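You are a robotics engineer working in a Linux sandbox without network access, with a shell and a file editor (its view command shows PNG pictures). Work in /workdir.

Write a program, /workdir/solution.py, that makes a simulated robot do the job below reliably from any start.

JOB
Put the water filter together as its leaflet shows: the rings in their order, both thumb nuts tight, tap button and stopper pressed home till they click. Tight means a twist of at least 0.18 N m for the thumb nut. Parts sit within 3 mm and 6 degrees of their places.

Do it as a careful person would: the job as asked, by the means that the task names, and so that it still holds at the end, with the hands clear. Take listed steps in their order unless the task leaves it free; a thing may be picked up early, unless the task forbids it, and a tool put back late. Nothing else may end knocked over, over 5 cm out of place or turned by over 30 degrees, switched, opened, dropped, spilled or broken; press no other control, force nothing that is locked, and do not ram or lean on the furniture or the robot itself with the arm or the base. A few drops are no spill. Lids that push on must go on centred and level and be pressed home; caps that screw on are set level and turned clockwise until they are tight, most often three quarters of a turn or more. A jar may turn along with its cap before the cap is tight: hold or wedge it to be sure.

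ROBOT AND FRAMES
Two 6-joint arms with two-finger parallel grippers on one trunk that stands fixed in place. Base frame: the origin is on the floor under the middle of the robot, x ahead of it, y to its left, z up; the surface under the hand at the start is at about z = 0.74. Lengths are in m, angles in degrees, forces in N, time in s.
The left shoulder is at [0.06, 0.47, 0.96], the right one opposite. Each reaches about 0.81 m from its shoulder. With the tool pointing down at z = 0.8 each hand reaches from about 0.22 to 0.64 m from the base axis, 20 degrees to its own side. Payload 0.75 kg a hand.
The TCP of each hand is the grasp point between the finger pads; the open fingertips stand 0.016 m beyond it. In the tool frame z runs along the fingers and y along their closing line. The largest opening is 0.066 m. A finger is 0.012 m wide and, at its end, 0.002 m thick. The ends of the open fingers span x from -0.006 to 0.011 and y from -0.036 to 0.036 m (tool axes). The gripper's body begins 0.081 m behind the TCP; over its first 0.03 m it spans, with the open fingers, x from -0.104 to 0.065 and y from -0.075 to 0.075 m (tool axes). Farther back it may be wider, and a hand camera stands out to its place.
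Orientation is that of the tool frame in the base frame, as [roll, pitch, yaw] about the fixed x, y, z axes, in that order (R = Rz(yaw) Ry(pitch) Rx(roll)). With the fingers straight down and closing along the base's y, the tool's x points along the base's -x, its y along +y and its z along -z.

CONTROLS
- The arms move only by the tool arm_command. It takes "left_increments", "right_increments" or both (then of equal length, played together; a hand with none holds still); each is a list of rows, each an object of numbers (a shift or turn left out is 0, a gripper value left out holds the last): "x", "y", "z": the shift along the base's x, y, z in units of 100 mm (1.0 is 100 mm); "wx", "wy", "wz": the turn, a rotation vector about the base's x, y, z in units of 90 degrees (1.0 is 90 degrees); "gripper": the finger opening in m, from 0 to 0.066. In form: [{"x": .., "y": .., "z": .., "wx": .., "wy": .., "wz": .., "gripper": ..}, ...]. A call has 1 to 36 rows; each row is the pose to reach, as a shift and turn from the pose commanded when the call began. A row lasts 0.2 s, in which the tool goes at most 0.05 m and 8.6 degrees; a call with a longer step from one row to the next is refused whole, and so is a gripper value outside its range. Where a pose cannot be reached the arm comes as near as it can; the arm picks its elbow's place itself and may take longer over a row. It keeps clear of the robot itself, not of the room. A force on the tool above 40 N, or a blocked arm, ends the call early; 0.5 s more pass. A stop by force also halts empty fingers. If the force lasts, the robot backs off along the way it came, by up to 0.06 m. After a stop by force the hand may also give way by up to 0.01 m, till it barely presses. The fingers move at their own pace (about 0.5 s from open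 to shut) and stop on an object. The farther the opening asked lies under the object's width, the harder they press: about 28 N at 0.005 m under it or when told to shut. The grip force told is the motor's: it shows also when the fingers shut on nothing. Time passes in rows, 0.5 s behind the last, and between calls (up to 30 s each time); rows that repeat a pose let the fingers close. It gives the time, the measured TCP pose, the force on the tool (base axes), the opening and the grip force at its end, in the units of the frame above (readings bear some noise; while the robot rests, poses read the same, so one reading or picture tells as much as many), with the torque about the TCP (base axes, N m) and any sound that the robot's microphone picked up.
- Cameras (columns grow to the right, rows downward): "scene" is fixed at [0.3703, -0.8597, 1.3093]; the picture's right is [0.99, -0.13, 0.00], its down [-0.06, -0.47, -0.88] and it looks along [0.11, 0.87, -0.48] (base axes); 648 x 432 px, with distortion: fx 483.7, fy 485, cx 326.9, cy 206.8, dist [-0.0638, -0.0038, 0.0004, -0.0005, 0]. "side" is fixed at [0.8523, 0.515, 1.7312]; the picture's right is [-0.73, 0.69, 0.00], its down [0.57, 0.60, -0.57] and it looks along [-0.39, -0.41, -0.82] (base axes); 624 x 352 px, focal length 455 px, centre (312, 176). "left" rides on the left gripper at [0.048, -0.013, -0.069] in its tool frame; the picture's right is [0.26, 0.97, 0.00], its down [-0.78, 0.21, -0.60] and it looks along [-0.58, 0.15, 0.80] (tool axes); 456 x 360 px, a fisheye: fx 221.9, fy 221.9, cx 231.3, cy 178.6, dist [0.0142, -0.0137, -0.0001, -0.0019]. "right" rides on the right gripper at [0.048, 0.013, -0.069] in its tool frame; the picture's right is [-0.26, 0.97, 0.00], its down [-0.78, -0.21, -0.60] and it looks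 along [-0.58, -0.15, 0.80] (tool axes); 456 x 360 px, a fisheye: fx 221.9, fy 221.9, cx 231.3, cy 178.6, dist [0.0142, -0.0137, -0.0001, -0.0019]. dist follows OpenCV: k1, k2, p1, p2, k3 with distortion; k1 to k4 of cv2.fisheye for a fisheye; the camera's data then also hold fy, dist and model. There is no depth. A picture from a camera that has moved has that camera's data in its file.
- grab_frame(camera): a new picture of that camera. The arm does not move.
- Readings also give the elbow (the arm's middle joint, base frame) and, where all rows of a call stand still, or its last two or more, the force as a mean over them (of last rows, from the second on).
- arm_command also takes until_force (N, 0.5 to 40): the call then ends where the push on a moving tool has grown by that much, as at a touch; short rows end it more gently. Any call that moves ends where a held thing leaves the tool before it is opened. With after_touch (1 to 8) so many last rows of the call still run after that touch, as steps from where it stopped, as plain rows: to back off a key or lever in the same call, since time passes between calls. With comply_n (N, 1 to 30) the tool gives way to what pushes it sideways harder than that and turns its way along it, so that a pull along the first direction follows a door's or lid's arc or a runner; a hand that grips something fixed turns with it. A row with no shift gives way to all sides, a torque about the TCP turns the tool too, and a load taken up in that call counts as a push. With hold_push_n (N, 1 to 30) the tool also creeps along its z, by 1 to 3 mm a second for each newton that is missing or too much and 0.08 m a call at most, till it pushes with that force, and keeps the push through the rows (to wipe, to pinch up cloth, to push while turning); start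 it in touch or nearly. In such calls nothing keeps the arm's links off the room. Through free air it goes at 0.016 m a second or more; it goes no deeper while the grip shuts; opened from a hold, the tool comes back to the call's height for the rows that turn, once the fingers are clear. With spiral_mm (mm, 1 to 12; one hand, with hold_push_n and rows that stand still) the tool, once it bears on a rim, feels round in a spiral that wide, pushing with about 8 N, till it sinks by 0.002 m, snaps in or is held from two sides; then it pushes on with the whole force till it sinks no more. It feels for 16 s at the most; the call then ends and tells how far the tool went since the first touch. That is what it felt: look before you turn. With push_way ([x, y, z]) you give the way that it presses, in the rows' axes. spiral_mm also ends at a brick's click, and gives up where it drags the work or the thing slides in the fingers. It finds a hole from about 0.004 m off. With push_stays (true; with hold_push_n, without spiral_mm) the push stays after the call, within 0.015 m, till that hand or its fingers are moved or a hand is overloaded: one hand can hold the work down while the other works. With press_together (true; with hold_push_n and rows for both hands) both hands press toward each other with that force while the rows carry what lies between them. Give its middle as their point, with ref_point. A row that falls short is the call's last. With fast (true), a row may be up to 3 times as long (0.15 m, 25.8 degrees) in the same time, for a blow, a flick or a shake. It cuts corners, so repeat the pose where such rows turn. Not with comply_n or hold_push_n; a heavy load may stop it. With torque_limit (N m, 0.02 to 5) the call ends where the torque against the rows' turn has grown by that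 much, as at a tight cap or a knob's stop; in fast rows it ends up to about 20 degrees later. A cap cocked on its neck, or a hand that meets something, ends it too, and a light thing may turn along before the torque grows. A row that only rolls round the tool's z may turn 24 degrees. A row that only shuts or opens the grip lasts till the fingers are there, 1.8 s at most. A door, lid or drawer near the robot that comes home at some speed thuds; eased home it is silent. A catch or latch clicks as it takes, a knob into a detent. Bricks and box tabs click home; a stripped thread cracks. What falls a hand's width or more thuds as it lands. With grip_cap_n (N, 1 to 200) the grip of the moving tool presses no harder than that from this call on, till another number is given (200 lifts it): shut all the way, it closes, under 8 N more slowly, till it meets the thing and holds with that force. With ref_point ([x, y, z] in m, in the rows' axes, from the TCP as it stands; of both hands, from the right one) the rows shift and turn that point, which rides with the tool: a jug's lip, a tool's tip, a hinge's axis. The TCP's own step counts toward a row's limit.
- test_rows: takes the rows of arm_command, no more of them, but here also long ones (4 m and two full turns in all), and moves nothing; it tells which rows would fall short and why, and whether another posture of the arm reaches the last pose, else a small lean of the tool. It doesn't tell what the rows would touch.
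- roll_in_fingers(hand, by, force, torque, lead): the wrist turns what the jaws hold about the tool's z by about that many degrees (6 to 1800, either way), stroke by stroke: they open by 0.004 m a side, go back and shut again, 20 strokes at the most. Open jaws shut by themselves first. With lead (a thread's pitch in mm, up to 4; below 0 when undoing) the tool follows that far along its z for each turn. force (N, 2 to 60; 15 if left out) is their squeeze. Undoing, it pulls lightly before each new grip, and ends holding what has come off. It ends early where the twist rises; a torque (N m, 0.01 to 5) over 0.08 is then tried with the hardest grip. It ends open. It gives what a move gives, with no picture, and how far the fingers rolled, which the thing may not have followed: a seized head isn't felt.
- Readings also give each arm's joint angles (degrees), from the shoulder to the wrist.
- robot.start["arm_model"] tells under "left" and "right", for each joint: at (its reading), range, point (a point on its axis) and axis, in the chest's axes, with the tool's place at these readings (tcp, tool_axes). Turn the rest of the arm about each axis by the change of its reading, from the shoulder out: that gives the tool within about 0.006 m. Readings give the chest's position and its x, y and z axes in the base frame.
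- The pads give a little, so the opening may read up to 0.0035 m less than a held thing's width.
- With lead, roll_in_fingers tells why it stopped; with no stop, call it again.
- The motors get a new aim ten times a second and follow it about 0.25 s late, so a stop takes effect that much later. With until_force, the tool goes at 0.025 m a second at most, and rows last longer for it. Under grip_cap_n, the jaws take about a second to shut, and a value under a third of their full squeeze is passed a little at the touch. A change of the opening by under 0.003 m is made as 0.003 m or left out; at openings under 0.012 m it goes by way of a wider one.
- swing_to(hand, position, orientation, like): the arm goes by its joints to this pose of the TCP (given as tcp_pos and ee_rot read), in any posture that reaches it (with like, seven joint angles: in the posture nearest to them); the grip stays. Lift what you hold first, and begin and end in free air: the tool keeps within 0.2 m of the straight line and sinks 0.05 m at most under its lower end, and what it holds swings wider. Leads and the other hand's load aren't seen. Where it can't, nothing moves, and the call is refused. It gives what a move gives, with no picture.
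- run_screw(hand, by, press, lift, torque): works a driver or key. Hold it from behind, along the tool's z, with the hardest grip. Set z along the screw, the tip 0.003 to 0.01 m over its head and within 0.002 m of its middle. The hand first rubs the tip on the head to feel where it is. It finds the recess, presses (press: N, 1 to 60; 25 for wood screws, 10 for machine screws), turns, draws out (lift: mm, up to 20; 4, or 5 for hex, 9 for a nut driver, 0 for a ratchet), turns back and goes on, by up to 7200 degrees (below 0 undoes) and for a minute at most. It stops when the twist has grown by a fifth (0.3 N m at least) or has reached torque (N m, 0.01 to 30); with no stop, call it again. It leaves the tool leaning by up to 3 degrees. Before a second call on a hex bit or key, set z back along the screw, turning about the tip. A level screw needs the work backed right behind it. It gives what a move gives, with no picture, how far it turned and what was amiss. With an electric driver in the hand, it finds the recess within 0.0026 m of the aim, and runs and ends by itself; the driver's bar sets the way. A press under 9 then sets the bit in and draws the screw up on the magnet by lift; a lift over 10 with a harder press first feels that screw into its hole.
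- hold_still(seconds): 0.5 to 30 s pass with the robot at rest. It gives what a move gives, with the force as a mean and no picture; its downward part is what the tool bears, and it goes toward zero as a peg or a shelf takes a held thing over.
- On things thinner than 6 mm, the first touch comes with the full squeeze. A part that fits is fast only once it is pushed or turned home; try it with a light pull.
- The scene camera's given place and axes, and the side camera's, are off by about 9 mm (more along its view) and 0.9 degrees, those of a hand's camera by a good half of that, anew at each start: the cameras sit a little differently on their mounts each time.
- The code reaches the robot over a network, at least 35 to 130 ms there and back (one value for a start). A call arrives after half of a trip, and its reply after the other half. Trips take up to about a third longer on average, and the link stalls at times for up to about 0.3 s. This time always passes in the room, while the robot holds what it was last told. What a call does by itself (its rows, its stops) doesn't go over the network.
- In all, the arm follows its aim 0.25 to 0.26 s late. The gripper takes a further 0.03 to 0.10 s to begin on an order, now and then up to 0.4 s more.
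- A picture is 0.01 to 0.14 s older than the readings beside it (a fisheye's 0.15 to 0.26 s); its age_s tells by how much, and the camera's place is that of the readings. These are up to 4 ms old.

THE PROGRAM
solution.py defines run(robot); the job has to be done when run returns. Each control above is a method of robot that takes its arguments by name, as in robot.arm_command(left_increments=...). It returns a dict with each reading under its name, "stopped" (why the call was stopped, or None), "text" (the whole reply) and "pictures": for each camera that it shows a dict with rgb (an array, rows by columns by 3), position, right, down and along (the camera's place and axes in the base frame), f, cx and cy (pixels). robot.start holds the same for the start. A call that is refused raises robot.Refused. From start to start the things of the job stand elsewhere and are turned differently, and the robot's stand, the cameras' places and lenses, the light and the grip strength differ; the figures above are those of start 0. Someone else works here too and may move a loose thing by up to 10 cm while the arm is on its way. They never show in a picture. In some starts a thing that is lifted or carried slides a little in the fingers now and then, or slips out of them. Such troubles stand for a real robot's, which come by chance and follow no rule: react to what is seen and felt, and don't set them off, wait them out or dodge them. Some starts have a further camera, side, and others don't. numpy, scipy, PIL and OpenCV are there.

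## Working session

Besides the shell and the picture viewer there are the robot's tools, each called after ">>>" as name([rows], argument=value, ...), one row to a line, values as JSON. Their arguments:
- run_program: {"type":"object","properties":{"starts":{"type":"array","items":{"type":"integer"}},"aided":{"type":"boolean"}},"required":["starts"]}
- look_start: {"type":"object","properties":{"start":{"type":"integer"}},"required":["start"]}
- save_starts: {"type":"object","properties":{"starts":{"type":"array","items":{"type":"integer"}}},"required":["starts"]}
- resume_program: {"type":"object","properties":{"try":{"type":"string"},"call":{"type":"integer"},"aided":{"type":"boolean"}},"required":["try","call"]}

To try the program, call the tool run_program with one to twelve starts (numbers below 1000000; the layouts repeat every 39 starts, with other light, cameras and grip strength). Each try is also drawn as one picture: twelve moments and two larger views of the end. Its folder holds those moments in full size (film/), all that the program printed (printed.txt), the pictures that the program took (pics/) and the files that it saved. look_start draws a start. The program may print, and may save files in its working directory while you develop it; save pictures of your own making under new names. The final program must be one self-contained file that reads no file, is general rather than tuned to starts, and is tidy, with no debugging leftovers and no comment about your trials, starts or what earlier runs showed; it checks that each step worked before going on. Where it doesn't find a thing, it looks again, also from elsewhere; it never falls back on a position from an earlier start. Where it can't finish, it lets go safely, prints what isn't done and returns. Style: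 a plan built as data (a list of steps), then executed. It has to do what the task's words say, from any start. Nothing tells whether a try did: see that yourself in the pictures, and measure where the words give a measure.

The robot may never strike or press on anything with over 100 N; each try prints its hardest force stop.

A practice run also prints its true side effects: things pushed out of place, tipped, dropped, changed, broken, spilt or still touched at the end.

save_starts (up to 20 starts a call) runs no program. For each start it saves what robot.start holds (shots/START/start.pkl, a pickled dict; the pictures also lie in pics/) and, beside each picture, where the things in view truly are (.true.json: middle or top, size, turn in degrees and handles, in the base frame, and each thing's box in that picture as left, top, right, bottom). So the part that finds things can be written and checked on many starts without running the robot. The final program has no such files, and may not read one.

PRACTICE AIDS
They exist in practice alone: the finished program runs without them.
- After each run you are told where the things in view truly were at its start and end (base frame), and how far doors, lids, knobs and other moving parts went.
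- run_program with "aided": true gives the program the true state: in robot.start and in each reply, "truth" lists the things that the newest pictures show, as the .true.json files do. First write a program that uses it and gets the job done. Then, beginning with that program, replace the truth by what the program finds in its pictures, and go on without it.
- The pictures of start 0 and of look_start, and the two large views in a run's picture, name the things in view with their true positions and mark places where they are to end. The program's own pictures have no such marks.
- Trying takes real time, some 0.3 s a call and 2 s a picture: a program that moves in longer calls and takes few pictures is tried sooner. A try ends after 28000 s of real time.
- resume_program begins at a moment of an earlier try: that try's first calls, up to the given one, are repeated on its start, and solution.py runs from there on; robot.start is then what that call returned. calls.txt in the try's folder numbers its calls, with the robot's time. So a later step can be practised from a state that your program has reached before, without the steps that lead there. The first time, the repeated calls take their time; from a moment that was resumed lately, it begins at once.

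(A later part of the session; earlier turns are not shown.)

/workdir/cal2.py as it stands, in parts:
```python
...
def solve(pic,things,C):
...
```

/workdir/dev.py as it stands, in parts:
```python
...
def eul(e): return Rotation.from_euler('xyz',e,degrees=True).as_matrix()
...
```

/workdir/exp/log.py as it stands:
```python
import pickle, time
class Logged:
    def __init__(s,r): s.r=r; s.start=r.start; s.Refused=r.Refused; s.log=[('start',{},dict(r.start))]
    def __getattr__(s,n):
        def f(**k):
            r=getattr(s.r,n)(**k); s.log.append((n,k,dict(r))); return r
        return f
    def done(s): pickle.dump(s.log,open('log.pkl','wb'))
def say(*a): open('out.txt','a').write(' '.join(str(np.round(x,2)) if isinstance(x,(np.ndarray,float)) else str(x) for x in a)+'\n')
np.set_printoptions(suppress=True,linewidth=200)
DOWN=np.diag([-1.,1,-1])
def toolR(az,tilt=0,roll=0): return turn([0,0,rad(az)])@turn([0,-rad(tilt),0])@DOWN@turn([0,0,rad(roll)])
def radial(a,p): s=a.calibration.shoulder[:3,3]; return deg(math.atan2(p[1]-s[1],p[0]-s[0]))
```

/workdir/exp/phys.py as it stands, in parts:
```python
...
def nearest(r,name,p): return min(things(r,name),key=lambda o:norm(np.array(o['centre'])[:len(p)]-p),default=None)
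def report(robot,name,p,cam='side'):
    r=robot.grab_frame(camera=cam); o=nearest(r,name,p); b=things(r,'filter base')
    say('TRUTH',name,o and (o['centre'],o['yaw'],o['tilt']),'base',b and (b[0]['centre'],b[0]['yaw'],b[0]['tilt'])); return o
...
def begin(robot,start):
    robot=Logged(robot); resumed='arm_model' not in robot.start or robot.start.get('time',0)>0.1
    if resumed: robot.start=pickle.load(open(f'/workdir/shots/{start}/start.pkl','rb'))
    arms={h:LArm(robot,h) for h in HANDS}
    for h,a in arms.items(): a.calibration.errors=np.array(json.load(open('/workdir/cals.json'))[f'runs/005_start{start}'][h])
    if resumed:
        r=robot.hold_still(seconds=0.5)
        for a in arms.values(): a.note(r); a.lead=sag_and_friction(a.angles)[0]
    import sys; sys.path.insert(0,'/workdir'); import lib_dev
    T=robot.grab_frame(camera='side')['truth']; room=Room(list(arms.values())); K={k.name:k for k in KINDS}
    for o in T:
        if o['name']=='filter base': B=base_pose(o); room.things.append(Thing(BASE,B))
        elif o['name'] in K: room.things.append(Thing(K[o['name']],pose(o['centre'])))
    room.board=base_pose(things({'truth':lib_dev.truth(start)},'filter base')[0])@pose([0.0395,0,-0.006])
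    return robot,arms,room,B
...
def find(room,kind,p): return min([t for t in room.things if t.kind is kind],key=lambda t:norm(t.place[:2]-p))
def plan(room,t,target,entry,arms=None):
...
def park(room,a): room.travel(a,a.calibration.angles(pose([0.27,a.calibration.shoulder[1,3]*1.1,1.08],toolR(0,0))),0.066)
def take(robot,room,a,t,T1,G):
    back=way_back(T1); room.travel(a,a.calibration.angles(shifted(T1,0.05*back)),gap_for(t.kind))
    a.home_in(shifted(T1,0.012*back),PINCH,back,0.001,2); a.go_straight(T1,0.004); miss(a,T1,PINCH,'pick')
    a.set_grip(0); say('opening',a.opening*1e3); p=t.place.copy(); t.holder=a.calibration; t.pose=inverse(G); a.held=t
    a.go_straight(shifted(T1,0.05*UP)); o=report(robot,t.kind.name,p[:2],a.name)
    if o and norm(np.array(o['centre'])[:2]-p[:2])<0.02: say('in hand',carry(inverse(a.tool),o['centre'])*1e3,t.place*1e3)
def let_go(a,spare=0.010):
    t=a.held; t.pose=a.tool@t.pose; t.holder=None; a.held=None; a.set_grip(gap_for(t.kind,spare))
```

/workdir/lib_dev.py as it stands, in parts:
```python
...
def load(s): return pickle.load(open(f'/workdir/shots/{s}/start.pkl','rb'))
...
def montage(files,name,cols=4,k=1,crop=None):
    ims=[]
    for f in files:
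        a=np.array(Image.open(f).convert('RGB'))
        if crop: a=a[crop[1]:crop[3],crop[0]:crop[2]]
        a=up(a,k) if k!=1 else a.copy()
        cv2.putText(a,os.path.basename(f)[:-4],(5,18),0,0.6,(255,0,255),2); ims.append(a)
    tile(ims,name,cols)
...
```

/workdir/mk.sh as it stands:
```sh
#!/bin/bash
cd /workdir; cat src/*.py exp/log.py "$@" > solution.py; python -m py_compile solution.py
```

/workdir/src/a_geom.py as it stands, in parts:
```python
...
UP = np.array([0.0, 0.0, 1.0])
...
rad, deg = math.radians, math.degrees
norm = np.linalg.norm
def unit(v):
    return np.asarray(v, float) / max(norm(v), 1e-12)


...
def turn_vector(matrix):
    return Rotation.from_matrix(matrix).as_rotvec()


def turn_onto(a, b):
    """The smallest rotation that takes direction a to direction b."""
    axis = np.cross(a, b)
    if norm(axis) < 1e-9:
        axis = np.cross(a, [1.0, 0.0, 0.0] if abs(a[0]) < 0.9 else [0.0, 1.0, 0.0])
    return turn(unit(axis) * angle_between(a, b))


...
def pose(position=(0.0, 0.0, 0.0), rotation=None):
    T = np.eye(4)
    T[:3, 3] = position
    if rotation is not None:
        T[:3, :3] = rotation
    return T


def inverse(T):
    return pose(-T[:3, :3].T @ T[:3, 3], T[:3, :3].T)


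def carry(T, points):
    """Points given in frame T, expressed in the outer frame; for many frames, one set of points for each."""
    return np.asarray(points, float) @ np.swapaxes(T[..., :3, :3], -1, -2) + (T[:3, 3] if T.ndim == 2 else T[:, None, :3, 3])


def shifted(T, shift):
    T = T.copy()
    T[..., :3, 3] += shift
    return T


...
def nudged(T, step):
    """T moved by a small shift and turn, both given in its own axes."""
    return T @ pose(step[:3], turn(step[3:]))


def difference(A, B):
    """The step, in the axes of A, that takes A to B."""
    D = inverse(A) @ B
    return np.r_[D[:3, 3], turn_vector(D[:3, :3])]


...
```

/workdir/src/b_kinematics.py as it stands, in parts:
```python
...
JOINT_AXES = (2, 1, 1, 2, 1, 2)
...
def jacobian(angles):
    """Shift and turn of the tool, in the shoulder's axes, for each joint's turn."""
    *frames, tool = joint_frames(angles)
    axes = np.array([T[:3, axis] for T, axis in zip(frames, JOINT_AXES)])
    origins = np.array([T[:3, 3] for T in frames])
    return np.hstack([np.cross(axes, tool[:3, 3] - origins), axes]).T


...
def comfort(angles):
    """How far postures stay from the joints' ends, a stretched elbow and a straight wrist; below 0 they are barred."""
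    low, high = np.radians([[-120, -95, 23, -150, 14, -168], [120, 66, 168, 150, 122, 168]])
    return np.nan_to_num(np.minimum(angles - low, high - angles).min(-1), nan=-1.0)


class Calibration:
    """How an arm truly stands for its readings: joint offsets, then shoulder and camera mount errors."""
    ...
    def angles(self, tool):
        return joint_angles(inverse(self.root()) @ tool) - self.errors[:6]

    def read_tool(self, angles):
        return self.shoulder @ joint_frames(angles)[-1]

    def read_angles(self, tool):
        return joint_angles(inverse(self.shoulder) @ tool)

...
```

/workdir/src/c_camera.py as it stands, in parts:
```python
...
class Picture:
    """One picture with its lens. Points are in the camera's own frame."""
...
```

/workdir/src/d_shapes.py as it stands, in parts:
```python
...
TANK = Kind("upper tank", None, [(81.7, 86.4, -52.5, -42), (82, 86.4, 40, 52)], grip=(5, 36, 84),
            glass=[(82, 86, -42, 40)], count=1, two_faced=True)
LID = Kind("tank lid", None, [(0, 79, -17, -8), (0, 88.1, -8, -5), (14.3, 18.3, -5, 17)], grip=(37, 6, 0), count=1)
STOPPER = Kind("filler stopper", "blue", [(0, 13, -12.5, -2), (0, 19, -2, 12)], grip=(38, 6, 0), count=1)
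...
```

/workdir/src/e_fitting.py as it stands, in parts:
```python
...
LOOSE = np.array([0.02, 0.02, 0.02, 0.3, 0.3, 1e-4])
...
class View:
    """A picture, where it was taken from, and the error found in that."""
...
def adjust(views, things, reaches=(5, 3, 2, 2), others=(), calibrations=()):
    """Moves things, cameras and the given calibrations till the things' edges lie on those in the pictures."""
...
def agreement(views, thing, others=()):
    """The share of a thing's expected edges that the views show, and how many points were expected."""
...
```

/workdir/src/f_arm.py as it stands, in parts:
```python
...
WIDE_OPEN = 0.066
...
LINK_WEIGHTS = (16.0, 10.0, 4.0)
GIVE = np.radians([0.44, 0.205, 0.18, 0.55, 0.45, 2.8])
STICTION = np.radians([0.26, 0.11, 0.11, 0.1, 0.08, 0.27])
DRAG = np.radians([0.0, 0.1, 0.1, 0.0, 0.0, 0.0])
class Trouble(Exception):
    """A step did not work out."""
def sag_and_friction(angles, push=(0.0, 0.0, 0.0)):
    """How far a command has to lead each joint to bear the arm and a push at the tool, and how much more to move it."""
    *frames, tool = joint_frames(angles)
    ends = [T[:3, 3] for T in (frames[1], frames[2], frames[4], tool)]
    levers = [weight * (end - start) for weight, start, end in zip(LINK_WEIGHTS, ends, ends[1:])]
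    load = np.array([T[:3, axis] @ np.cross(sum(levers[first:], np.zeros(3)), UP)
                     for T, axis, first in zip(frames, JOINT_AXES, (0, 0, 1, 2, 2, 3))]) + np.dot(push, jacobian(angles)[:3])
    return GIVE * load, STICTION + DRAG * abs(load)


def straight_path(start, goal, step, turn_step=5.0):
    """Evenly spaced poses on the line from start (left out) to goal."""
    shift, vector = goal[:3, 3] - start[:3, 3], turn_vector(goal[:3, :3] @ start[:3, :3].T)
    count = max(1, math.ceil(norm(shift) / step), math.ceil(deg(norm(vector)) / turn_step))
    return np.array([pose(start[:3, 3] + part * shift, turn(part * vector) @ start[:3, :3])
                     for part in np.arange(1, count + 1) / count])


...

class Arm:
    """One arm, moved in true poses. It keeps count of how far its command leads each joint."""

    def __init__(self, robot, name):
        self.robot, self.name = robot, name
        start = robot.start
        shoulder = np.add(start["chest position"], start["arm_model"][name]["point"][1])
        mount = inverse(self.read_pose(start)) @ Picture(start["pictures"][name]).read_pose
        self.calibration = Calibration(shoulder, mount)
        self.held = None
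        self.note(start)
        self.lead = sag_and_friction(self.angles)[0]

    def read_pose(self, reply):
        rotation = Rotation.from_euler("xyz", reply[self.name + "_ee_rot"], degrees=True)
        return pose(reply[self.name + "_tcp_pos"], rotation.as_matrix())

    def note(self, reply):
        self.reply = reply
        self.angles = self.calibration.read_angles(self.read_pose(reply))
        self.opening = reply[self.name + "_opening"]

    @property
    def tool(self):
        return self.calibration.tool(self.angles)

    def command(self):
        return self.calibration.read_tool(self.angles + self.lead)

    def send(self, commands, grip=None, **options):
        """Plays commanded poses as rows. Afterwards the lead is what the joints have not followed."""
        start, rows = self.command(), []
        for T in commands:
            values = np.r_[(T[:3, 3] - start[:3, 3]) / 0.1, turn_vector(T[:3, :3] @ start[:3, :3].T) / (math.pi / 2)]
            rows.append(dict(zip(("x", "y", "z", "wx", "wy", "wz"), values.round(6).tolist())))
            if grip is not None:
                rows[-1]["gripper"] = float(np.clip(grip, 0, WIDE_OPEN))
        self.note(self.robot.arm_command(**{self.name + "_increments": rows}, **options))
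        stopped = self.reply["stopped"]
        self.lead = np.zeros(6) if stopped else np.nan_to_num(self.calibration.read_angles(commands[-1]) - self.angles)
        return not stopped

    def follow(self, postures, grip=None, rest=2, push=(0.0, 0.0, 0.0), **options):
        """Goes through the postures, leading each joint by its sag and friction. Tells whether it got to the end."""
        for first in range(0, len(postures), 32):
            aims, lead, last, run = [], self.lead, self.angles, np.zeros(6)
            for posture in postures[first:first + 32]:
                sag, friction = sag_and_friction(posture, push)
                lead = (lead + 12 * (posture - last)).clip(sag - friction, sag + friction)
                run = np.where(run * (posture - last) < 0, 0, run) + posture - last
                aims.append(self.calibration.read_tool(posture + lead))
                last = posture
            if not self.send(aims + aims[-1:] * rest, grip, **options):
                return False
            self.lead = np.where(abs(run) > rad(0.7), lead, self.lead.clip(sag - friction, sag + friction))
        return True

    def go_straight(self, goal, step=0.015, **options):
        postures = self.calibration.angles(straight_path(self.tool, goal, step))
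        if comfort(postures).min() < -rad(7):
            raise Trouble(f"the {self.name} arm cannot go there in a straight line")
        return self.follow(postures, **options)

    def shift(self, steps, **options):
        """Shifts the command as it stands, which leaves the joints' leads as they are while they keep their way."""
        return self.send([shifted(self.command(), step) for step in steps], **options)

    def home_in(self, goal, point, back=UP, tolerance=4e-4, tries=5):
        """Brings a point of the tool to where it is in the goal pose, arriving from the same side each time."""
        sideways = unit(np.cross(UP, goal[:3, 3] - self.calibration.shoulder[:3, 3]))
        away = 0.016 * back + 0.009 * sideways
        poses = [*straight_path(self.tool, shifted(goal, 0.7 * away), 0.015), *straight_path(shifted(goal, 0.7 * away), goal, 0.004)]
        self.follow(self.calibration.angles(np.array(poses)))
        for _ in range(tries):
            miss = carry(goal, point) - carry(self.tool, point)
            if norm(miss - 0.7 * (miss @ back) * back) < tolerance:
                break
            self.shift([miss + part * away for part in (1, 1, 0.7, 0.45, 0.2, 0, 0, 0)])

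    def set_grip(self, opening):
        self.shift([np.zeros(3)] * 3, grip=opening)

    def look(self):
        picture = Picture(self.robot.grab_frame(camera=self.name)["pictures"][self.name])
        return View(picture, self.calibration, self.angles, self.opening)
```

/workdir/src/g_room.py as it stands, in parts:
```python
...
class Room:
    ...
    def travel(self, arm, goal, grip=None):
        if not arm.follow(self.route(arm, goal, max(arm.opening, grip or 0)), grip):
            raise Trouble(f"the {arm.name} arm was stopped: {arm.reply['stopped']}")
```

```bash
cd /workdir; cat runs/027_start0/out.txt | sed -e 's/  */ /g' | cut -c1-260
```

```text
whole4 52 [-0.04 -1.85 0.78] [-0.15 -0.08 0.15] dq [-0.16 0.15 -0.36 0.02 -0.14 -0.3 ] 
whole4 -52 [ 1.07 -1.67 0.83] [0.05 0.01 0.17] dq [-0.04 1.5 -2.98 0.01 1.34 0.75] 
whole4 52 [ 1.03 -3.36 -0.22] [-0.22 -0.65 -0.31] dq [-0.26 0.64 -1.06 0.09 -0.15 0.22] 
whole4 -52 [ 1.29 -0.86 0.85] [ 0.14 -0.08 0.14] dq [-0. 1.14 -2.25 0.12 1. 0.63] 
whole2 52 [-1.14 -2.96 0.18] [-0.26 -0.21 0.08] dq [-0.31 -0.33 0.69 -0.04 -0.78 0.09] 
whole2 -52 [ 0.14 -1.11 1. ] [-0.14 0.29 0.04] dq [ 0.03 0.92 -2.06 -0.36 1.02 0.64] 
piece -28 [-0.35 -2.06 0.81] [-0.01 -0.29 -0.03] dq [-0.25 0.19 -0.35 0.34 0.05 -0.24] [-49. 29. 57. 26. 60. -40.]
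piece -8 [ 0.76 -2.06 0.4 ] [0.13 0.08 0.04] dq [-0.14 0.56 -1.04 0.11 0.64 -0.1 ] [-44. 25. 64. 8. 50. -12.]
piece 12 [ 0.14 -2.81 -0.07] [ 0.02 -0.1 -0.1 ] dq [-0.25 0.41 -0.62 0.23 0.11 -0.23] [-38. 25. 64. -14. 50. 22.]
piece 32 [ 0.77 -2.2 0.57] [ 0.07 -0.2 0.07] dq [-0.23 0.39 -0.77 0.38 0.09 -0.42] [-33. 31. 54. -29. 63. 48.]
piece 52 [ 0.31 -2.78 1.08] [-0.29 -0.43 -0.01] dq [-0.22 0.2 -0.46 0.02 -0.34 -0.02] [-30. 44. 31. -38. 83. 63.]
piece 28 [-0.12 0.51 0.01] [ 0.06 -0.19 -0. ] dq [-0.01 -0.18 0.3 0.09 -0.22 0.13] [-34. 29. 58. -27. 59. 44.]
piece 8 [-0.18 -2.77 -0.07] [ 0.04 -0.36 -0.16] dq [-0.31 0.23 -0.26 0.36 -0.24 -0.16] [-40. 24. 65. -10. 49. 16.]
piece -12 [ 1.53 -1.67 0.56] [ 0.07 -0.2 -0.28] dq [ 0. 0.43 -0.73 -0.08 0.14 0.42] [-45. 25. 64. 12. 50. -18.]
piece -32 [ 0.52 -0.82 0.26] [ 0.19 -0.11 0.33] dq [-0.15 0.46 -0.79 0.35 0.57 -0.23] [-50. 31. 54. 29. 63. -45.]
piece -52 [ 0.91 -1.68 1.16] [ 0. -0.2 0.2] dq [-0.1 1.2 -2.37 0.2 0.99 0.44] [-53. 45. 29. 36. 85. -58.]
whole4 40 [ 0.87 -1.55 -6.14] [ 0.26 -0.88 -0. ] dq [-0.23 -0.11 1.32 -0.09 -1.29 1.54] 
whole4 -40 [ 1.78 -0.29 -5.76] [ 0.23 -0.01 -0.2 ] dq [ 0.14 0.23 0.7 0.32 -0.75 -0.41] 
whole4 40 [ 0.93 -0.53 -7.05] [ 0.34 -0.67 -0.05] dq [-0.12 -0.09 1.38 -0.12 -1.09 1.53] 
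whole4 -40 [ 0.77 -1.15 -7.17] [ 0.24 0.08 -0. ] dq [-0.03 0.46 0.48 0.38 -0.43 -0.63] 
whole2 40 [-0.1 -1.23 -6.45] [ 0.34 -0.67 -0.25] dq [-0.19 -0.1 1.29 -0.13 -0.92 1.52] 
whole2 -40 [ 0.86 0.05 -6.28] [ 0.4 0.17 -0.14] dq [ 0.08 0.14 0.84 0.24 -0.53 -0.33] 
piece -24 [ 0.75 -1.6 -7.71] [0.62 0.21 0.14] dq [-0.15 0.88 -0.28 0.48 0.22 -0.32] [-48. 36. 57. 44. 41. -52.]
piece -8 [ 1.1 -1.3 -7.24] [ 0.68 -0.24 -0.15] dq [-0.11 0.65 0.2 1.14 -0.51 -0.53] [-43. 31. 65. 22. 26. -23.]
piece 8 [ 1.55 -2.36 -5.49] [ 0.4 -0.4 -0.07] dq [-0.2 0.72 -0.18 0.44 -0.64 0.12] [-37. 31. 65. -22. 26. 27.]
piece 24 [ 0.92 -1.24 -5.64] [ 0.35 -0.62 -0.04] dq [-0.18 0.29 0.55 -0.21 -0.96 1.09] [-32. 35. 58. -45. 40. 57.]
piece 40 [ 0.23 -1.31 -6.37] [ 0.43 -0.56 -0.02] dq [-0.23 -0.08 1.17 0.12 -0.99 1.12] [-28. 45. 40. -52. 60. 66.]
piece 24 [ 1.62 -0.09 -7.26] [ 0.44 -0.32 0.32] dq [-0.13 0.29 0.73 0.06 -1.08 0.61] [-32. 35. 58. -45. 40. 57.]
piece 8 [ 1.75 -0.79 -6.02] [ 0.79 -0.41 -0.14] dq [-0.09 0.63 -0.1 0.68 -0.37 0.22] [-37. 31. 65. -22. 26. 27.]
piece -8 [ 1.91 -0.09 -5.93] [ 0.52 -0.13 0.1 ] dq [ 0. 0.59 0.05 1.01 -0.3 -0.62] [-43. 31. 65. 22. 26. -23.]
piece -24 [ 1.38 -0.95 -5.48] [ 0.62 -0.1 -0.09] dq [-0.03 0.64 -0.1 0.57 -0.12 -0.11] [-48. 35. 57. 44. 41. -52.]
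piece -40 [ 2.07 -0.85 -6.18] [ 0.39 0.08 -0.14] dq [ 0.11 0.67 -0.11 0.15 -0.34 0.01] [-52. 46. 38. 50. 61. -61.]
```

```bash
cd /workdir
python - <<'E'
s=open('src/f_arm.py').read()
i=s.index('class Arm:')
s=s[:i]+'''class Arm:
    """One arm, moved in true poses. It keeps track of its command (the aim) and of how far that leads each joint."""

    def __init__(self, robot, name):
        self.robot, self.name = robot, name
        start = robot.start
        shoulder = np.add(start["chest position"], start["arm_model"][name]["point"][1])
        mount = inverse(self.read_pose(start)) @ Picture(start["pictures"][name]).read_pose
        self.calibration = Calibration(shoulder, mount)
        self.held = None
        self.note(start)
        self.lead = sag_and_friction(self.angles)[0]
        self.aim = self.calibration.read_tool(self.angles + self.lead)
        self.aim_checks = 0

    def read_pose(self, reply):
        rotation = Rotation.from_euler("xyz", reply[self.name + "_ee_rot"], degrees=True)
        return pose(reply[self.name + "_tcp_pos"], rotation.as_matrix())

    def note(self, reply):
        self.reply = reply
        self.angles = self.calibration.read_angles(self.read_pose(reply))
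        self.opening = reply[self.name + "_opening"]

    @property
    def tool(self):
        return self.calibration.tool(self.angles)

    def send(self, aims, grip=None, **options):
        """Plays aims as rows and tells whether the call ran to its end."""
        rows = []
        for T in [*straight_path(self.aim, aims[0], 0.04, 8)[:-1], *aims]:
            shift, vector = T[:3, 3] - self.aim[:3, 3], turn_vector(T[:3, :3] @ self.aim[:3, :3].T)
            rows.append(dict(zip(("x", "y", "z", "wx", "wy", "wz"), np.r_[shift / 0.1, vector / rad(90)].round(6).tolist())))
            if grip is not None:
                rows[-1]["gripper"] = float(np.clip(grip, 0, WIDE_OPEN))
        self.note(self.robot.arm_command(**{self.name + "_increments": rows}, **options))
        self.aim = aims[-1]
        if self.reply["stopped"]:
            self.aim, self.aim_checks, self.lead = self.read_pose(self.reply), 1, np.zeros(6)
        return not self.reply["stopped"]

    def follow(self, postures, grip=None, push=(0.0, 0.0, 0.0), free=True, **options):
        """Goes through the postures, leading each joint by its sag and friction. Tells whether it got to the end."""
        last, run = self.angles, np.zeros(6)
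        for batch in np.array_split(postures, math.ceil(len(postures) / 31)):
            aims = []
            for posture in batch:
                sag, friction = sag_and_friction(posture, push)
                self.lead = (self.lead + 12 * (posture - last)).clip(sag - friction, sag + friction)
                run = np.where(run * (posture - last) < 0, 0, run) + posture - last
                aims.append(self.calibration.read_tool(posture + self.lead))
                last = posture
            if not self.send(aims + aims[-1:] * 2, grip, **options):
                return False
        if free:
            self.check_aim(last + self.lead, abs(run) > rad(1.5))
        return True

    def check_aim(self, aimed, sliding):
        """Corrects the aim as it is believed to stand, by where the joints have come to rest in free air."""
        sag, friction = sag_and_friction(self.angles)
        lead = np.where(sliding, self.lead, (aimed - self.angles).clip(sag - friction, sag + friction))
        step = difference(self.aim, self.calibration.read_tool(self.angles + lead))
        self.aim_checks = 1 if norm(step[:3]) > 0.006 else min(self.aim_checks + 1, 4)
        self.aim = nudged(self.aim, step / self.aim_checks)

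    def go_straight(self, goal, step=0.015, **options):
        postures = self.calibration.angles(straight_path(self.tool, goal, step))
        if comfort(postures).min() < -rad(7):
            raise Trouble(f"the {self.name} arm cannot go there in a straight line")
        return self.follow(postures, **options)

    def home_in(self, goal, point, back=UP, tolerance=6e-4, tries=8):
        """Brings a point of the tool to where it is in the goal pose, arriving from the same side each time."""
        sideways = unit(np.cross(UP, goal[:3, 3] - self.calibration.shoulder[:3, 3]))
        away = 0.016 * back + 0.009 * sideways
        poses = [*straight_path(self.tool, shifted(goal, 0.7 * away), 0.015), *straight_path(shifted(goal, 0.7 * away), goal, 0.004)]
        self.follow(self.calibration.angles(np.array(poses)))
        for count in range(tries):
            miss = carry(goal, point) - carry(self.tool, point)
            if norm(miss - 0.75 * (miss @ back) * back) < tolerance * (1 + 0.1 * count):
                break
            aim = self.aim
            self.send([shifted(aim, miss * max(0.7 - 0.2 * count, 0.3) + part * away) for part in (1, 1, 0.7, 0.45, 0.2, 0, 0, 0)])
            self.aim = aim

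    def creep(self, way, force, rows):
        """Creeps along a way till the tool pushes with the force, for so many rows. Tells how far it went."""
        before, start = self.angles, self.tool[:3, 3]
        if self.send([self.aim] * rows, hold_push_n=force, push_way=way.tolist()):
            sag, friction = sag_and_friction(self.angles, force * way)
            self.lead = (self.lead + 12 * (self.angles - before)).clip(sag - friction, sag + friction)
            reached = self.calibration.read_tool(self.angles + self.lead)
            self.aim, self.aim_checks = shifted(self.aim, way * (way @ (reached - self.aim)[:3, 3])), 1
        return (self.tool[:3, 3] - start) @ way

    def relax(self):
        """Takes back any push, so that the tool stays where it is when the fingers open."""
        self.lead = sag_and_friction(self.angles)[0]
        self.send([self.calibration.read_tool(self.angles + self.lead)] * 2)

    def set_grip(self, opening):
        self.send([self.aim] * 3, opening)

    def look(self):
        picture = Picture(self.robot.grab_frame(camera=self.name)["pictures"][self.name])
        return View(picture, self.calibration, self.angles, self.opening)


'''
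open('src/f_arm.py','w').write(s)
s=open('exp/phys.py').read()
s=s.replace("a.lead=sag_and_friction(a.angles)[0]\n","a.lead=sag_and_friction(a.angles)[0]; a.aim=a.calibration.read_tool(a.angles+a.lead)\n")
s=s.replace("a.held=None; a.set_grip","a.held=None; a.relax(); a.set_grip")
open('exp/phys.py','w').write(s)
E
cat > exp/e21.py <<'E'
def run(robot):
    robot,arms,room,B=begin(robot,0)
    try:
        for a in arms.values(): park(room,a)
        def put(t,target,entry,force,name):
            a,T1,T2,G=plan(room,t,target,entry); take(robot,room,a,t,T1,G); a.look(); pt=carry(inverse(G),[0,0,t.kind.bottom])
            if t.kind is TANK: a.go_straight(shifted(T1,0.1*UP)); a.look()
            H=shifted(T2,entry*UP); room.travel(a,a.calibration.angles(shifted(H,0.02*UP))); miss(a,shifted(H,0.02*UP),pt,'over'); o=report(robot,name,target[:2,3],a.name); robot.grab_frame(camera='scene')
            if o: say('in hand',carry(inverse(a.tool),o['centre'])*1e3,t.place*1e3)
            if t.kind is TANK and o:
                t.spread=LOOSE.copy(); v=a.look(); adjust([v],[t],(12,8,5,3,2)); say('fit',t.place*1e3,(a.tool@t.pose)[:3,2:].T*1e3,agreement([v],t))
                Tt=a.tool@t.pose; D=pose(target[:3,3],turn_onto(Tt[:3,2],UP)@Tt[:3,:3]); T2=D@inverse(t.pose); pt=carry(t.pose,[0,0,t.kind.bottom])
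            H=shifted(T2,0.014*UP); a.go_straight(shifted(T2,entry*UP+0.01*UP)); a.home_in(H,pt); miss(a,H,pt,'hover'); report(robot,name,target[:2,3],a.name); say('CALLS',len(robot.log))
            for f in force:
                d=a.creep(-UP,f,8); miss(a,T2,pt,f'creep {f} {d*1e3:.1f}'); report(robot,name,target[:2,3],a.name)
            let_go(a); report(robot,name,target[:2,3],a.name); a.go_straight(shifted(a.tool,0.04*UP)); report(robot,name,target[:2,3],a.name); robot.grab_frame(camera='scene'); park(room,a)
        put(find(room,TANK,[0,0]),B@pose([0,0,0.1334+0.0525]),0.095,(3,3,8),'upper tank')
        put(find(room,LID,[0,0]),B@pose([0,0,0.1334+0.1045+0.008]),0.014,(3,3,8),'tank lid')
        put(find(room,STOPPER,[0,0]),B@pose([0,0,0.1334+0.1045+0.008+0.017+0.002]),0.014,(3,3,6,10,15,20),'filler stopper')
    finally: robot.done()
E
./mk.sh exp/phys.py exp/e21.py
```

```text
(no output)
```

>>> run_program(starts=[0], aided=true)

```text
start 0: the program ran to its end; ended at 170 s after 103 calls; force stops 0; side effects: none; picture: runs/028_start0/film.png
truly, at the start (base frame, m): filter base middle [0.417, 0.096, 0.861], turned -93.0 degrees; rubber seat middle [0.262, 0.379, 0.756], turned 15.0 degrees; mineral ring middle [0.235, 0.287, 0.759], turned 17.0 degrees; upper tank middle [0.547, 0.428, 0.804], turned -121.0 degrees; carbon ring middle [0.443, 0.241, 0.761], turned -71.0 degrees; ceramic candle middle [0.234, 0.073, 0.783], turned 157.0 degrees; rubber seat middle [0.271, -0.223, 0.756], turned -120.0 degrees; mineral ring middle [0.453, -0.323, 0.761], turned -106.0 degrees; carbon ring middle [0.224, -0.136, 0.761], turned 73.0 degrees; sand ring middle [0.356, 0.396, 0.761], turned 104.0 degrees; sand ring middle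 [0.366, -0.04, 0.761], turned -144.0 degrees; ceramic candle middle [0.301, -0.109, 0.783], turned -176.0 degrees; tank lid middle [0.443, -0.186, 0.769], turned -93.0 degrees; thumb nut middle [0.403, 0.515, 0.76], turned -81.0 degrees; thumb nut middle [0.284, -0.334, 0.76], turned -125.0 degrees; filler stopper middle [0.435, -0.058, 0.764], turned -111.0 degrees
truly, at the end (base frame, m): filter base middle [0.418, 0.096, 0.861], turned -93.0 degrees; rubber seat middle [0.262, 0.379, 0.756], turned 15.0 degrees; mineral ring middle [0.235, 0.287, 0.759], turned 17.0 degrees; upper tank middle [0.437, 0.095, 0.937], turned -137.0 degrees; carbon ring middle [0.443, 0.241, 0.761], turned -71.0 degrees; ceramic candle middle [0.234, 0.073, 0.783], turned 157.0 degrees; rubber seat middle [0.271, -0.223, 0.756], turned -120.0 degrees; mineral ring middle [0.453, -0.323, 0.761], turned -106.0 degrees; carbon ring middle [0.225, -0.136, 0.761], turned 73.0 degrees; sand ring middle [0.356, 0.396, 0.761], turned 104.0 degrees; sand ring middle [0.366, -0.04, 0.761], turned -144.0 degrees; ceramic candle middle [0.301, -0.109, 0.783], turned -176.0 degrees; tank lid middle [0.437, 0.096, 0.999], turned -11.0 degrees; thumb nut middle [0.403, 0.515, 0.76], turned -81.0 degrees; thumb nut middle [0.284, -0.334, 0.76], turned -125.0 degrees; filler stopper middle [0.437, 0.096, 1.02], turned -151.0 degrees
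```

```bash
cd /workdir; cat runs/028_start0/out.txt | sed -e 's/  */ /g' | cut -c1-260
```

```text
plan upper tank 0.6 left lean 12.0 [ 5.58 26.99 93.8 -2.16 46.89 8.52] [-38.15 19.93 77.78 4.16 70.84 -22.29] 1.41
pick miss [ 0.39 0.97 -0.48] [-0.01 0.26 0.17] [1.31, 0.77, 3.91] 19.7
opening 3.7
TRUTH upper tank ([0.547, 0.431, 0.844], -120.0, 4) base ([0.417, 0.096, 0.861], -93.0, 0)
in hand [ 9.64 -81.67 51.35] [ 10.48 -84. 46.21]
over miss [ 1.05 3.11 -4.09] [0.21 0.62 0.18] [-2.62, 1.96, -0.99] 29.9
TRUTH upper tank ([0.437, 0.094, 1.052], -135.0, 4) base ([0.417, 0.096, 0.861], -93.0, 0)
in hand [ 10.05 -81.57 51.42] [ 10.48 -84. 46.21]
fit [ 14.33 -83.33 40.21] [[ -26.01 -68.99 997.28]
 [ 430.14 94.04 1062. ]] (np.float64(0.2581542681628837), np.float64(171.84455980464003))
hover miss [-0.5 0.27 1.1 ] [-0.13 -0. 0.17] [2.99, -0.82, 3.26] 37.0
TRUTH upper tank ([0.441, 0.094, 0.941], -136.0, 2) base ([0.417, 0.096, 0.861], -93.0, 0)
CALLS 22
creep 3 0.2 miss [ -0.7 0.27 -12.7 ] [-0.13 -0. 0.17] [3.25, -1.07, 5.98] 39.3
TRUTH upper tank ([0.441, 0.094, 0.941], -136.0, 2) base ([0.417, 0.096, 0.861], -93.0, 0)
creep 3 0.1 miss [ -1.05 0.11 -12.59] [-0.1 0.09 0.17] [3.52, -1.21, 5.82] 41.7
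TRUTH upper tank ([0.441, 0.094, 0.941], -136.0, 2) base ([0.417, 0.096, 0.861], -93.0, 0)
creep 8 0.5 miss [ -2.07 -0.07 -12.06] [0.04 0.57 0.18] [2.67, -0.24, 9.58] 44.1
TRUTH upper tank ([0.441, 0.095, 0.941], -137.0, 2) base ([0.417, 0.096, 0.861], -93.0, 0)
TRUTH upper tank ([0.437, 0.095, 0.937], -137.0, 0) base ([0.417, 0.096, 0.861], -93.0, 0)
TRUTH upper tank ([0.437, 0.095, 0.937], -137.0, 0) base ([0.417, 0.096, 0.861], -93.0, 0)
plan tank lid 2.47 right lean 48.0 [ 53.55 42.7 93.58 -53.1 62.2 124.15] [ 57.56 36.57 55.86 -11. 42.26 17.25] 0.62
pick miss [0.64 1.03 0.47] [0.37 0.18 0.03] [-4.75, -7.52, 4.51] 63.5
opening 36.2
TRUTH tank lid ([0.441, -0.188, 0.818], -93.0, 0) base ([0.417, 0.096, 0.861], -93.0, 0)
in hand [ 8.46 -0.11 15.64] [ 8.95 0. 16.35]
over miss [ 1.8 -3.03 0.59] [-0.06 0.25 -0.41] [-9.59, -16.44, -6.0] 73.7
TRUTH tank lid ([0.434, 0.098, 1.032], -12.0, 0) base ([0.417, 0.096, 0.861], -93.0, 0)
in hand [ 8.71 0.43 15.58] [ 8.95 0. 16.35]
hover miss [ 0.1 0.06 -3.38] [-0.31 0.29 -0.16] [6.06, 11.18, 2.64] 88.4
TRUTH tank lid ([0.436, 0.095, 1.015], -12.0, 0) base ([0.417, 0.096, 0.861], -93.0, 0)
CALLS 53
creep 3 16.5 miss [-0.49 -0.52 -1.02] [-0.93 0.86 -0.82] [7.67, 12.82, 3.56] 90.8
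TRUTH tank lid ([0.436, 0.095, 0.999], -11.0, 0) base ([0.417, 0.096, 0.861], -93.0, 0)
creep 3 0.1 miss [-0.6 -0.55 -0.95] [-1.07 1. -0.86] [7.99, 12.95, 6.01] 93.1
TRUTH tank lid ([0.436, 0.095, 0.999], -11.0, 0) base ([0.418, 0.096, 0.861], -93.0, 0)
creep 8 0.1 miss [-1.01 -1.33 -0.93] [-1.8 1.67 -1.01] [6.66, 10.58, 8.39] 95.5
TRUTH tank lid ([0.437, 0.095, 0.999], -11.0, 0) base ([0.418, 0.096, 0.861], -93.0, 0)
TRUTH tank lid ([0.437, 0.096, 0.999], -11.0, 0) base ([0.418, 0.096, 0.861], -93.0, 0)
TRUTH tank lid ([0.437, 0.096, 0.999], -11.0, 0) base ([0.418, 0.096, 0.861], -93.0, 0)
plan filler stopper 2.31 right lean 48.0 [ 31.56 45.91 88.83 74.88 46.1 -120.23] [54.04 35.52 54.51 6.5 42.79 -6.5 ] 0.61
pick miss [ 0.16 -0.49 1.4 ] [-0.14 -0.13 -0.03] [-8.23, -5.1, 5.11] 120.1
opening 38.4
TRUTH filler stopper ([0.436, -0.059, 0.815], -112.0, 0) base ([0.418, 0.096, 0.861], -93.0, 0)
in hand [ 6.55 0.47 12.91] [ 7.46 0. 15.01]
over miss [ 2.9 -3.05 1.47] [-0.16 -0.06 -0.37] [-6.6, -8.24, -2.06] 129.1
TRUTH filler stopper ([0.433, 0.098, 1.052], -150.0, 0) base ([0.418, 0.096, 0.861], -93.0, 0)
in hand [ 5.76 0.5 13.07] [ 7.46 0. 15.01]
hover miss [ 0.66 0.07 -0.11] [-0.24 0.25 0.01] [8.82, 13.36, 3.7] 143.8
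TRUTH filler stopper ([0.436, 0.094, 1.033], -150.0, 0) base ([0.418, 0.096, 0.861], -93.0, 0)
CALLS 85
creep 3 13.2 miss [ 0.37 -0.05 -1.12] [-1.38 1.05 -0.2 ] [9.84, 14.76, 4.44] 146.1
TRUTH filler stopper ([0.436, 0.094, 1.02], -150.0, 1) base ([0.418, 0.096, 0.861], -93.0, 0)
creep 3 0.0 miss [ 0.51 0.09 -1.09] [-1.49 1.05 -0.29] [7.65, 12.16, 6.24] 148.5
TRUTH filler stopper ([0.436, 0.094, 1.02], -150.0, 1) base ([0.418, 0.096, 0.861], -93.0, 0)
creep 6 0.0 miss [ 0.13 -0.32 -1.19] [-2.19 1.63 -0.27] [7.12, 10.79, 8.02] 150.9
TRUTH filler stopper ([0.436, 0.094, 1.02], -150.0, 2) base ([0.418, 0.096, 0.861], -93.0, 0)
creep 10 0.4 miss [-0.02 -0.81 -0.94] [-3.01 2.36 -0.6 ] [5.35, 8.59, 10.56] 153.2
TRUTH filler stopper ([0.436, 0.095, 1.02], -150.0, 3) base ([0.418, 0.096, 0.861], -93.0, 0)
creep 15 0.6 miss [-1. -2.07 -0.52] [-4.26 3.19 -0.62] [2.77, 4.91, 14.32] 155.6
TRUTH filler stopper ([0.437, 0.095, 1.019], -150.0, 3) base ([0.418, 0.096, 0.861], -93.0, 0)
creep 20 0.4 miss [-2.88 -4.07 -0.43] [-5.93 4.08 -0.71] [1.81, 3.49, 19.66] 157.9
TRUTH filler stopper ([0.438, 0.096, 1.019], -151.0, 0) base ([0.418, 0.096, 0.862], -93.0, 0)
TRUTH filler stopper ([0.437, 0.096, 1.02], -151.0, 0) base ([0.418, 0.096, 0.861], -93.0, 0)
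TRUTH filler stopper ([0.437, 0.096, 1.02], -151.0, 0) base ([0.418, 0.096, 0.861], -93.0, 0)
```

```bash
cd /workdir; cat > /tmp/a.py <<'E'
exec(open('dev.py').read())
for run,h,sel in (('runs/028_start0','right',lambda k:'hold_push_n' in k and 'right_increments' in k),('runs/021_start0','left',lambda k:'left_increments' in k)):
  log=pickle.load(open(run+'/log.pkl','rb'))
  cal=Calibration([0.06,0.47 if h=='left' else -0.47,0.96],np.eye(4)); L=[r for n,k,r in log if sel(k)]
  L=L[3:] if h=='right' else L[1:14:3]
  for i,r in enumerate(L):
    T=pose(r[h+'_tcp_pos'],eul(r[h+'_ee_rot'])); q=cal.read_angles(T); W=np.r_[r[h+'_mean force'],r[h+'_moment']]
    if i==0: q0,W0,T0=q,W,T; print(np.degrees(q)); print('dq/ds(mm)',np.degrees(np.linalg.solve(jacobian(q),[0,0,-1e-3,0,0,0]))); print('tau per N down',-jacobian(q)[2])
    print('dq',np.degrees(q-q0),'dW',W-W0,'tau',-(W-W0)@jacobian(q),r['text'].count('push'))
print([r['text'][:300] for n,k,r in pickle.load(open('runs/028_start0/log.pkl','rb')) if 'hold_push_n' in k][-1])
E
python /tmp/a.py
```

```text
[54.03 34.19 57.49  6.81 39.42 -7.01]
dq/ds(mm) [ 0.    0.01  0.18  0.03 -0.18 -0.03]
tau per N down [-0.    0.67  0.45 -0.02  0.15  0.  ]
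dq [0. 0. 0. 0. 0. 0.] dW [0. 0. 0. 0. 0. 0.] tau [0. 0. 0. 0. 0. 0.] 0
dq [-0.04 -0.11  0.24  0.25 -0.21 -0.23] dW [-2.19 -2.6   1.8   0.05  0.05 -0.01] tau [-0.2   1.47  0.35 -0.13 -0.17 -0.06] 0
dq [-0.02 -0.57  1.51  0.21 -1.93 -0.28] dW [-2.72 -3.97  3.58 -0.02 -0.03 -0.05] tau [ 0.07  2.76  0.94 -0.   -0.07 -0.  ] 0
dq [-0.06 -1.12  3.09  0.7  -4.03 -1.08] dW [-4.49 -6.17  6.12 -0.07 -0.04  0.01] tau [-0.13  4.63  1.65 -0.01 -0.05  0.06] 0
dq [-0.08 -1.59  4.81  1.05 -6.78 -1.46] dW [-7.07 -9.85  9.88 -0.06 -0.04  0.04] tau [-0.16  7.49  2.72 -0.05  0.05  0.08] 0
dq [-0.22 -1.92  6.48  2.08 -9.98 -2.41] dW [ -8.03 -11.27  15.22   0.02  -0.05   0.01] tau [-0.1  11.28  5.01 -0.16  0.88  0.03] 0
[-56.95  26.97  96.54   5.46  52.56 -55.89]
dq/ds(mm) [-0.    0.1   0.05  0.01 -0.15 -0.02]
tau per N down [ 0.    0.45  0.26 -0.01  0.01  0.  ]
dq [0. 0. 0. 0. 0. 0.] dW [0. 0. 0. 0. 0. 0.] tau [0. 0. 0. 0. 0. 0.] 0
dq [-0.01 -0.    0.03  0.05 -0.16 -0.14] dW [-1.06  0.63  6.9   0.23  0.01  0.04] tau [ 0.19  2.8   1.22 -0.07 -0.33  0.02] 0
dq [-0.02 -0.07  0.2   0.12 -0.53 -0.2 ] dW [-1.93  2.18 11.93  0.32  0.03 -0.01] tau [ 0.16  4.78  1.83 -0.19 -0.68 -0.04] 0
dq [-0.03 -0.08  0.33  0.19 -0.94 -0.16] dW [-3.77  4.37 17.07  0.44  0.05  0.03] tau [ 0.24  6.65  2.06 -0.2  -1.27 -0.02] 0
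dq [-0.08  0.    0.44  0.45 -1.39 -0.28] dW [-6.57  9.08 20.16  0.48  0.02  0.01] tau [ 0.07  7.36  0.86 -0.28 -2.31 -0.04] 0
time: 157.9
left_tcp_pos: [0.2704, 0.5149, 1.078]
left_ee_rot: [-179.1, 0.4, 177.8]
left_force: [0.7, 0.6, 0.3]
left_mean force: [0.3, -0.1, -0.17]
left_moment: [0.02, 0.01, 0.0]
left_opening: 0.0658
left_grasp_force: 0.0
left_joint angles: [-12.9, -27.2, 0.0, 112.7, 0.9, 94.5, -15.0]
left_elbow: [-
```

```bash
cd /workdir; python - <<'E'
s=open('src/f_arm.py').read()
s=s.replace("GIVE = np.radians([0.44, 0.205, 0.18, 0.55, 0.45, 2.8])\n","SAG = np.radians([0.0, 0.205, 0.18, 0.55, 0.45, 0.0])\nGIVE = np.radians([0.44, 0.205, 0.18, 0.9, 0.8, 2.8])\n")
old=s[s.index("    load = np.array([T[:3, axis]"):s.index("def straight_path")]
s=s.replace(old,'''    weight = np.array([T[:3, axis] @ np.cross(sum(levers[first:], np.zeros(3)), UP)
                       for T, axis, first in zip(frames, JOINT_AXES, (0, 0, 1, 2, 2, 3))])
    load = np.dot(push, jacobian(angles)[:3])
    return SAG * weight + GIVE * load, STICTION + DRAG * abs(weight + load)


''')
open('src/f_arm.py','w').write(s)
E
cat > exp/e22.py <<'E'
def run(robot):
    robot,arms,room,B=begin(robot,0)
    try:
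        a=arms['right']; T0=a.tool.copy(); a.go_straight(shifted(T0,0.02*UP)); o=report(robot,'filler stopper',T0[:2,3],'right'); l=nearest(robot.log[-1][2],'tank lid',T0[:2,3]); say(l['centre'])
        pt=carry(inverse(a.tool),o['centre']); G=pose(np.array(l['centre'])+0.035*UP-T0[:3,:3]@pt,T0[:3,:3]); a.home_in(G,pt); d=a.creep(-UP,3,8); say(d); T=a.tool.copy(); q=a.angles.copy()
        for f in (6,10,14,18,22,26,30,34,38):
            ok=a.follow(np.array([q,q]),push=-f*UP,free=False); miss(a,T,pt,f'push {f}'); say(a.opening*1e3); report(robot,'filler stopper',T0[:2,3],'right')
            if not ok or 'heard' in a.reply: break
        a.relax(); miss(a,T,pt,'relaxed'); a.set_grip(0.05);  miss(a,T,pt,'open'); report(robot,'filler stopper',T0[:2,3],'right'); a.go_straight(shifted(T,0.04*UP)); miss(a,shifted(T,0.04*UP),pt,'up'); a.look()
    finally: robot.done()
E
./mk.sh exp/phys.py exp/e22.py; sed -n 80,88p runs/028_start0/calls.txt
```

```text
80 137.1 s arm_command
81 139.3 s arm_command
82 141.5 s arm_command
83 143.8 s arm_command
84 143.9 s grab_frame
85 146.1 s arm_command
86 146.2 s grab_frame
87 148.5 s arm_command
88 148.6 s grab_frame
```

>>> resume_program(try="runs/028_start0", call=84, aided=true)

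```text
start 0: the program ran to its end; ended at 171 s after 27 calls; force stops 0; side effects: none; picture: runs/029_start0/film.png
truly, at the start (base frame, m): filter base middle [0.417, 0.096, 0.861], turned -93.0 degrees; rubber seat middle [0.262, 0.379, 0.756], turned 15.0 degrees; mineral ring middle [0.235, 0.287, 0.759], turned 17.0 degrees; upper tank middle [0.547, 0.428, 0.804], turned -121.0 degrees; carbon ring middle [0.443, 0.241, 0.761], turned -71.0 degrees; ceramic candle middle [0.234, 0.073, 0.783], turned 157.0 degrees; rubber seat middle [0.271, -0.223, 0.756], turned -120.0 degrees; mineral ring middle [0.453, -0.323, 0.761], turned -106.0 degrees; carbon ring middle [0.224, -0.136, 0.761], turned 73.0 degrees; sand ring middle [0.356, 0.396, 0.761], turned 104.0 degrees; sand ring middle [0.366, -0.04, 0.761], turned -144.0 degrees; ceramic candle middle [0.301, -0.109, 0.783], turned -176.0 degrees; tank lid middle [0.443, -0.186, 0.769], turned -93.0 degrees; thumb nut middle [0.403, 0.515, 0.76], turned -81.0 degrees; thumb nut middle [0.284, -0.334, 0.76], turned -125.0 degrees; filler stopper middle [0.435, -0.058, 0.764], turned -111.0 degrees
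truly, at the end (base frame, m): filter base middle [0.418, 0.096, 0.861], turned -93.0 degrees; rubber seat middle [0.262, 0.379, 0.756], turned 15.0 degrees; mineral ring middle [0.235, 0.287, 0.759], turned 17.0 degrees; upper tank middle [0.437, 0.095, 0.937], turned -137.0 degrees; carbon ring middle [0.443, 0.241, 0.761], turned -71.0 degrees; ceramic candle middle [0.234, 0.073, 0.783], turned 157.0 degrees; rubber seat middle [0.271, -0.223, 0.756], turned -120.0 degrees; mineral ring middle [0.453, -0.323, 0.761], turned -106.0 degrees; carbon ring middle [0.225, -0.136, 0.761], turned 73.0 degrees; sand ring middle [0.356, 0.396, 0.761], turned 104.0 degrees; sand ring middle [0.366, -0.04, 0.761], turned -144.0 degrees; ceramic candle middle [0.301, -0.109, 0.783], turned -176.0 degrees; tank lid middle [0.437, 0.095, 0.999], turned -11.0 degrees; thumb nut middle [0.403, 0.515, 0.76], turned -81.0 degrees; thumb nut middle [0.284, -0.334, 0.76], turned -125.0 degrees; filler stopper middle [0.437, 0.095, 1.018], turned -150.0 degrees
```

```bash
cd /workdir; cat runs/029_start0/out.txt | sed -e 's/  */ /g' | cut -c1-260
```

```text
TRUTH filler stopper ([0.437, 0.092, 1.051], -151.0, 0) base ([0.418, 0.096, 0.861], -93.0, 0)
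[0.437, 0.096, 0.999]
0.01
push 6 miss [-0.59 -0.11 0.29] [-0.44 0.42 -0.04] [2.71, 5.15, 6.11] 156.9
38.4
TRUTH filler stopper ([0.437, 0.096, 1.02], -150.0, 2) base ([0.418, 0.096, 0.861], -93.0, 0)
push 10 miss [-0.7 -0.33 0.57] [ 0.02 0.21 -0.08] [-7.56, -11.08, 5.87] 158.5
38.4
TRUTH filler stopper ([0.437, 0.096, 1.02], -150.0, 2) base ([0.418, 0.096, 0.861], -93.0, 0)
push 14 miss [-0.58 -0.27 0.53] [-0.07 0.27 -0. ] [5.11, 5.81, 13.21] 160.1
38.4
TRUTH filler stopper ([0.437, 0.096, 1.019], -150.0, 2) base ([0.418, 0.096, 0.861], -93.0, 0)
push 18 miss [-0.42 -0.23 0.6 ] [0.07 0.33 0.06] [5.38, 6.66, 14.17] 161.7
38.4
TRUTH filler stopper ([0.437, 0.096, 1.019], -150.0, 2) base ([0.418, 0.096, 0.861], -93.0, 0)
push 22 miss [-0.3 0.11 0.75] [0.41 0.13 0.11] [-5.13, -4.98, 10.7] 163.3
38.4
TRUTH filler stopper ([0.437, 0.096, 1.019], -150.0, 2) base ([0.418, 0.096, 0.861], -93.0, 0)
push 26 miss [0.61 0.9 0.64] [0.41 0.13 0.09] [9.47, 14.92, 23.01] 164.8
38.4
TRUTH filler stopper ([0.436, 0.095, 1.019], -150.0, 1) base ([0.418, 0.096, 0.861], -93.0, 0)
 TXT heard: snap
push 30 miss [0.44 0.83 1.8 ] [ 0.44 -0.04 0.05] [-8.38, -9.06, 17.68] 166.4
38.4
TRUTH filler stopper ([0.436, 0.095, 1.018], -151.0, 1) base ([0.418, 0.096, 0.861], -93.0, 0)
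relaxed miss [-0.86 -0.06 0.47] [0.18 0.11 0.04] [-0.9, -0.8, 0.2] 167.8
open miss [-1.87 -1.29 -0.27] [-0.31 0.64 -0. ] [3.53, 6.2, 2.96] 169.2
TRUTH filler stopper ([0.437, 0.095, 1.018], -150.0, 0) base ([0.418, 0.096, 0.861], -93.0, 0)
up miss [-2.25 0.25 2.11] [-0.33 0.4 0.2 ] [-10.65, -13.99, -4.95] 170.9
```

```bash
cd /workdir
python - <<'E'
from lib_dev import *
montage([f'shots/{s}/pics/000_{c}.png' for s,c in ((24,'left'),(24,'right'),(20,'left'),(20,'right'),(32,'left'),(32,'right'),(6,'right'),(28,'left'),(13,'right'),(9,'left'),(17,'left'),(35,'right'))],'m',4)
E
```

```text
(no output)
```

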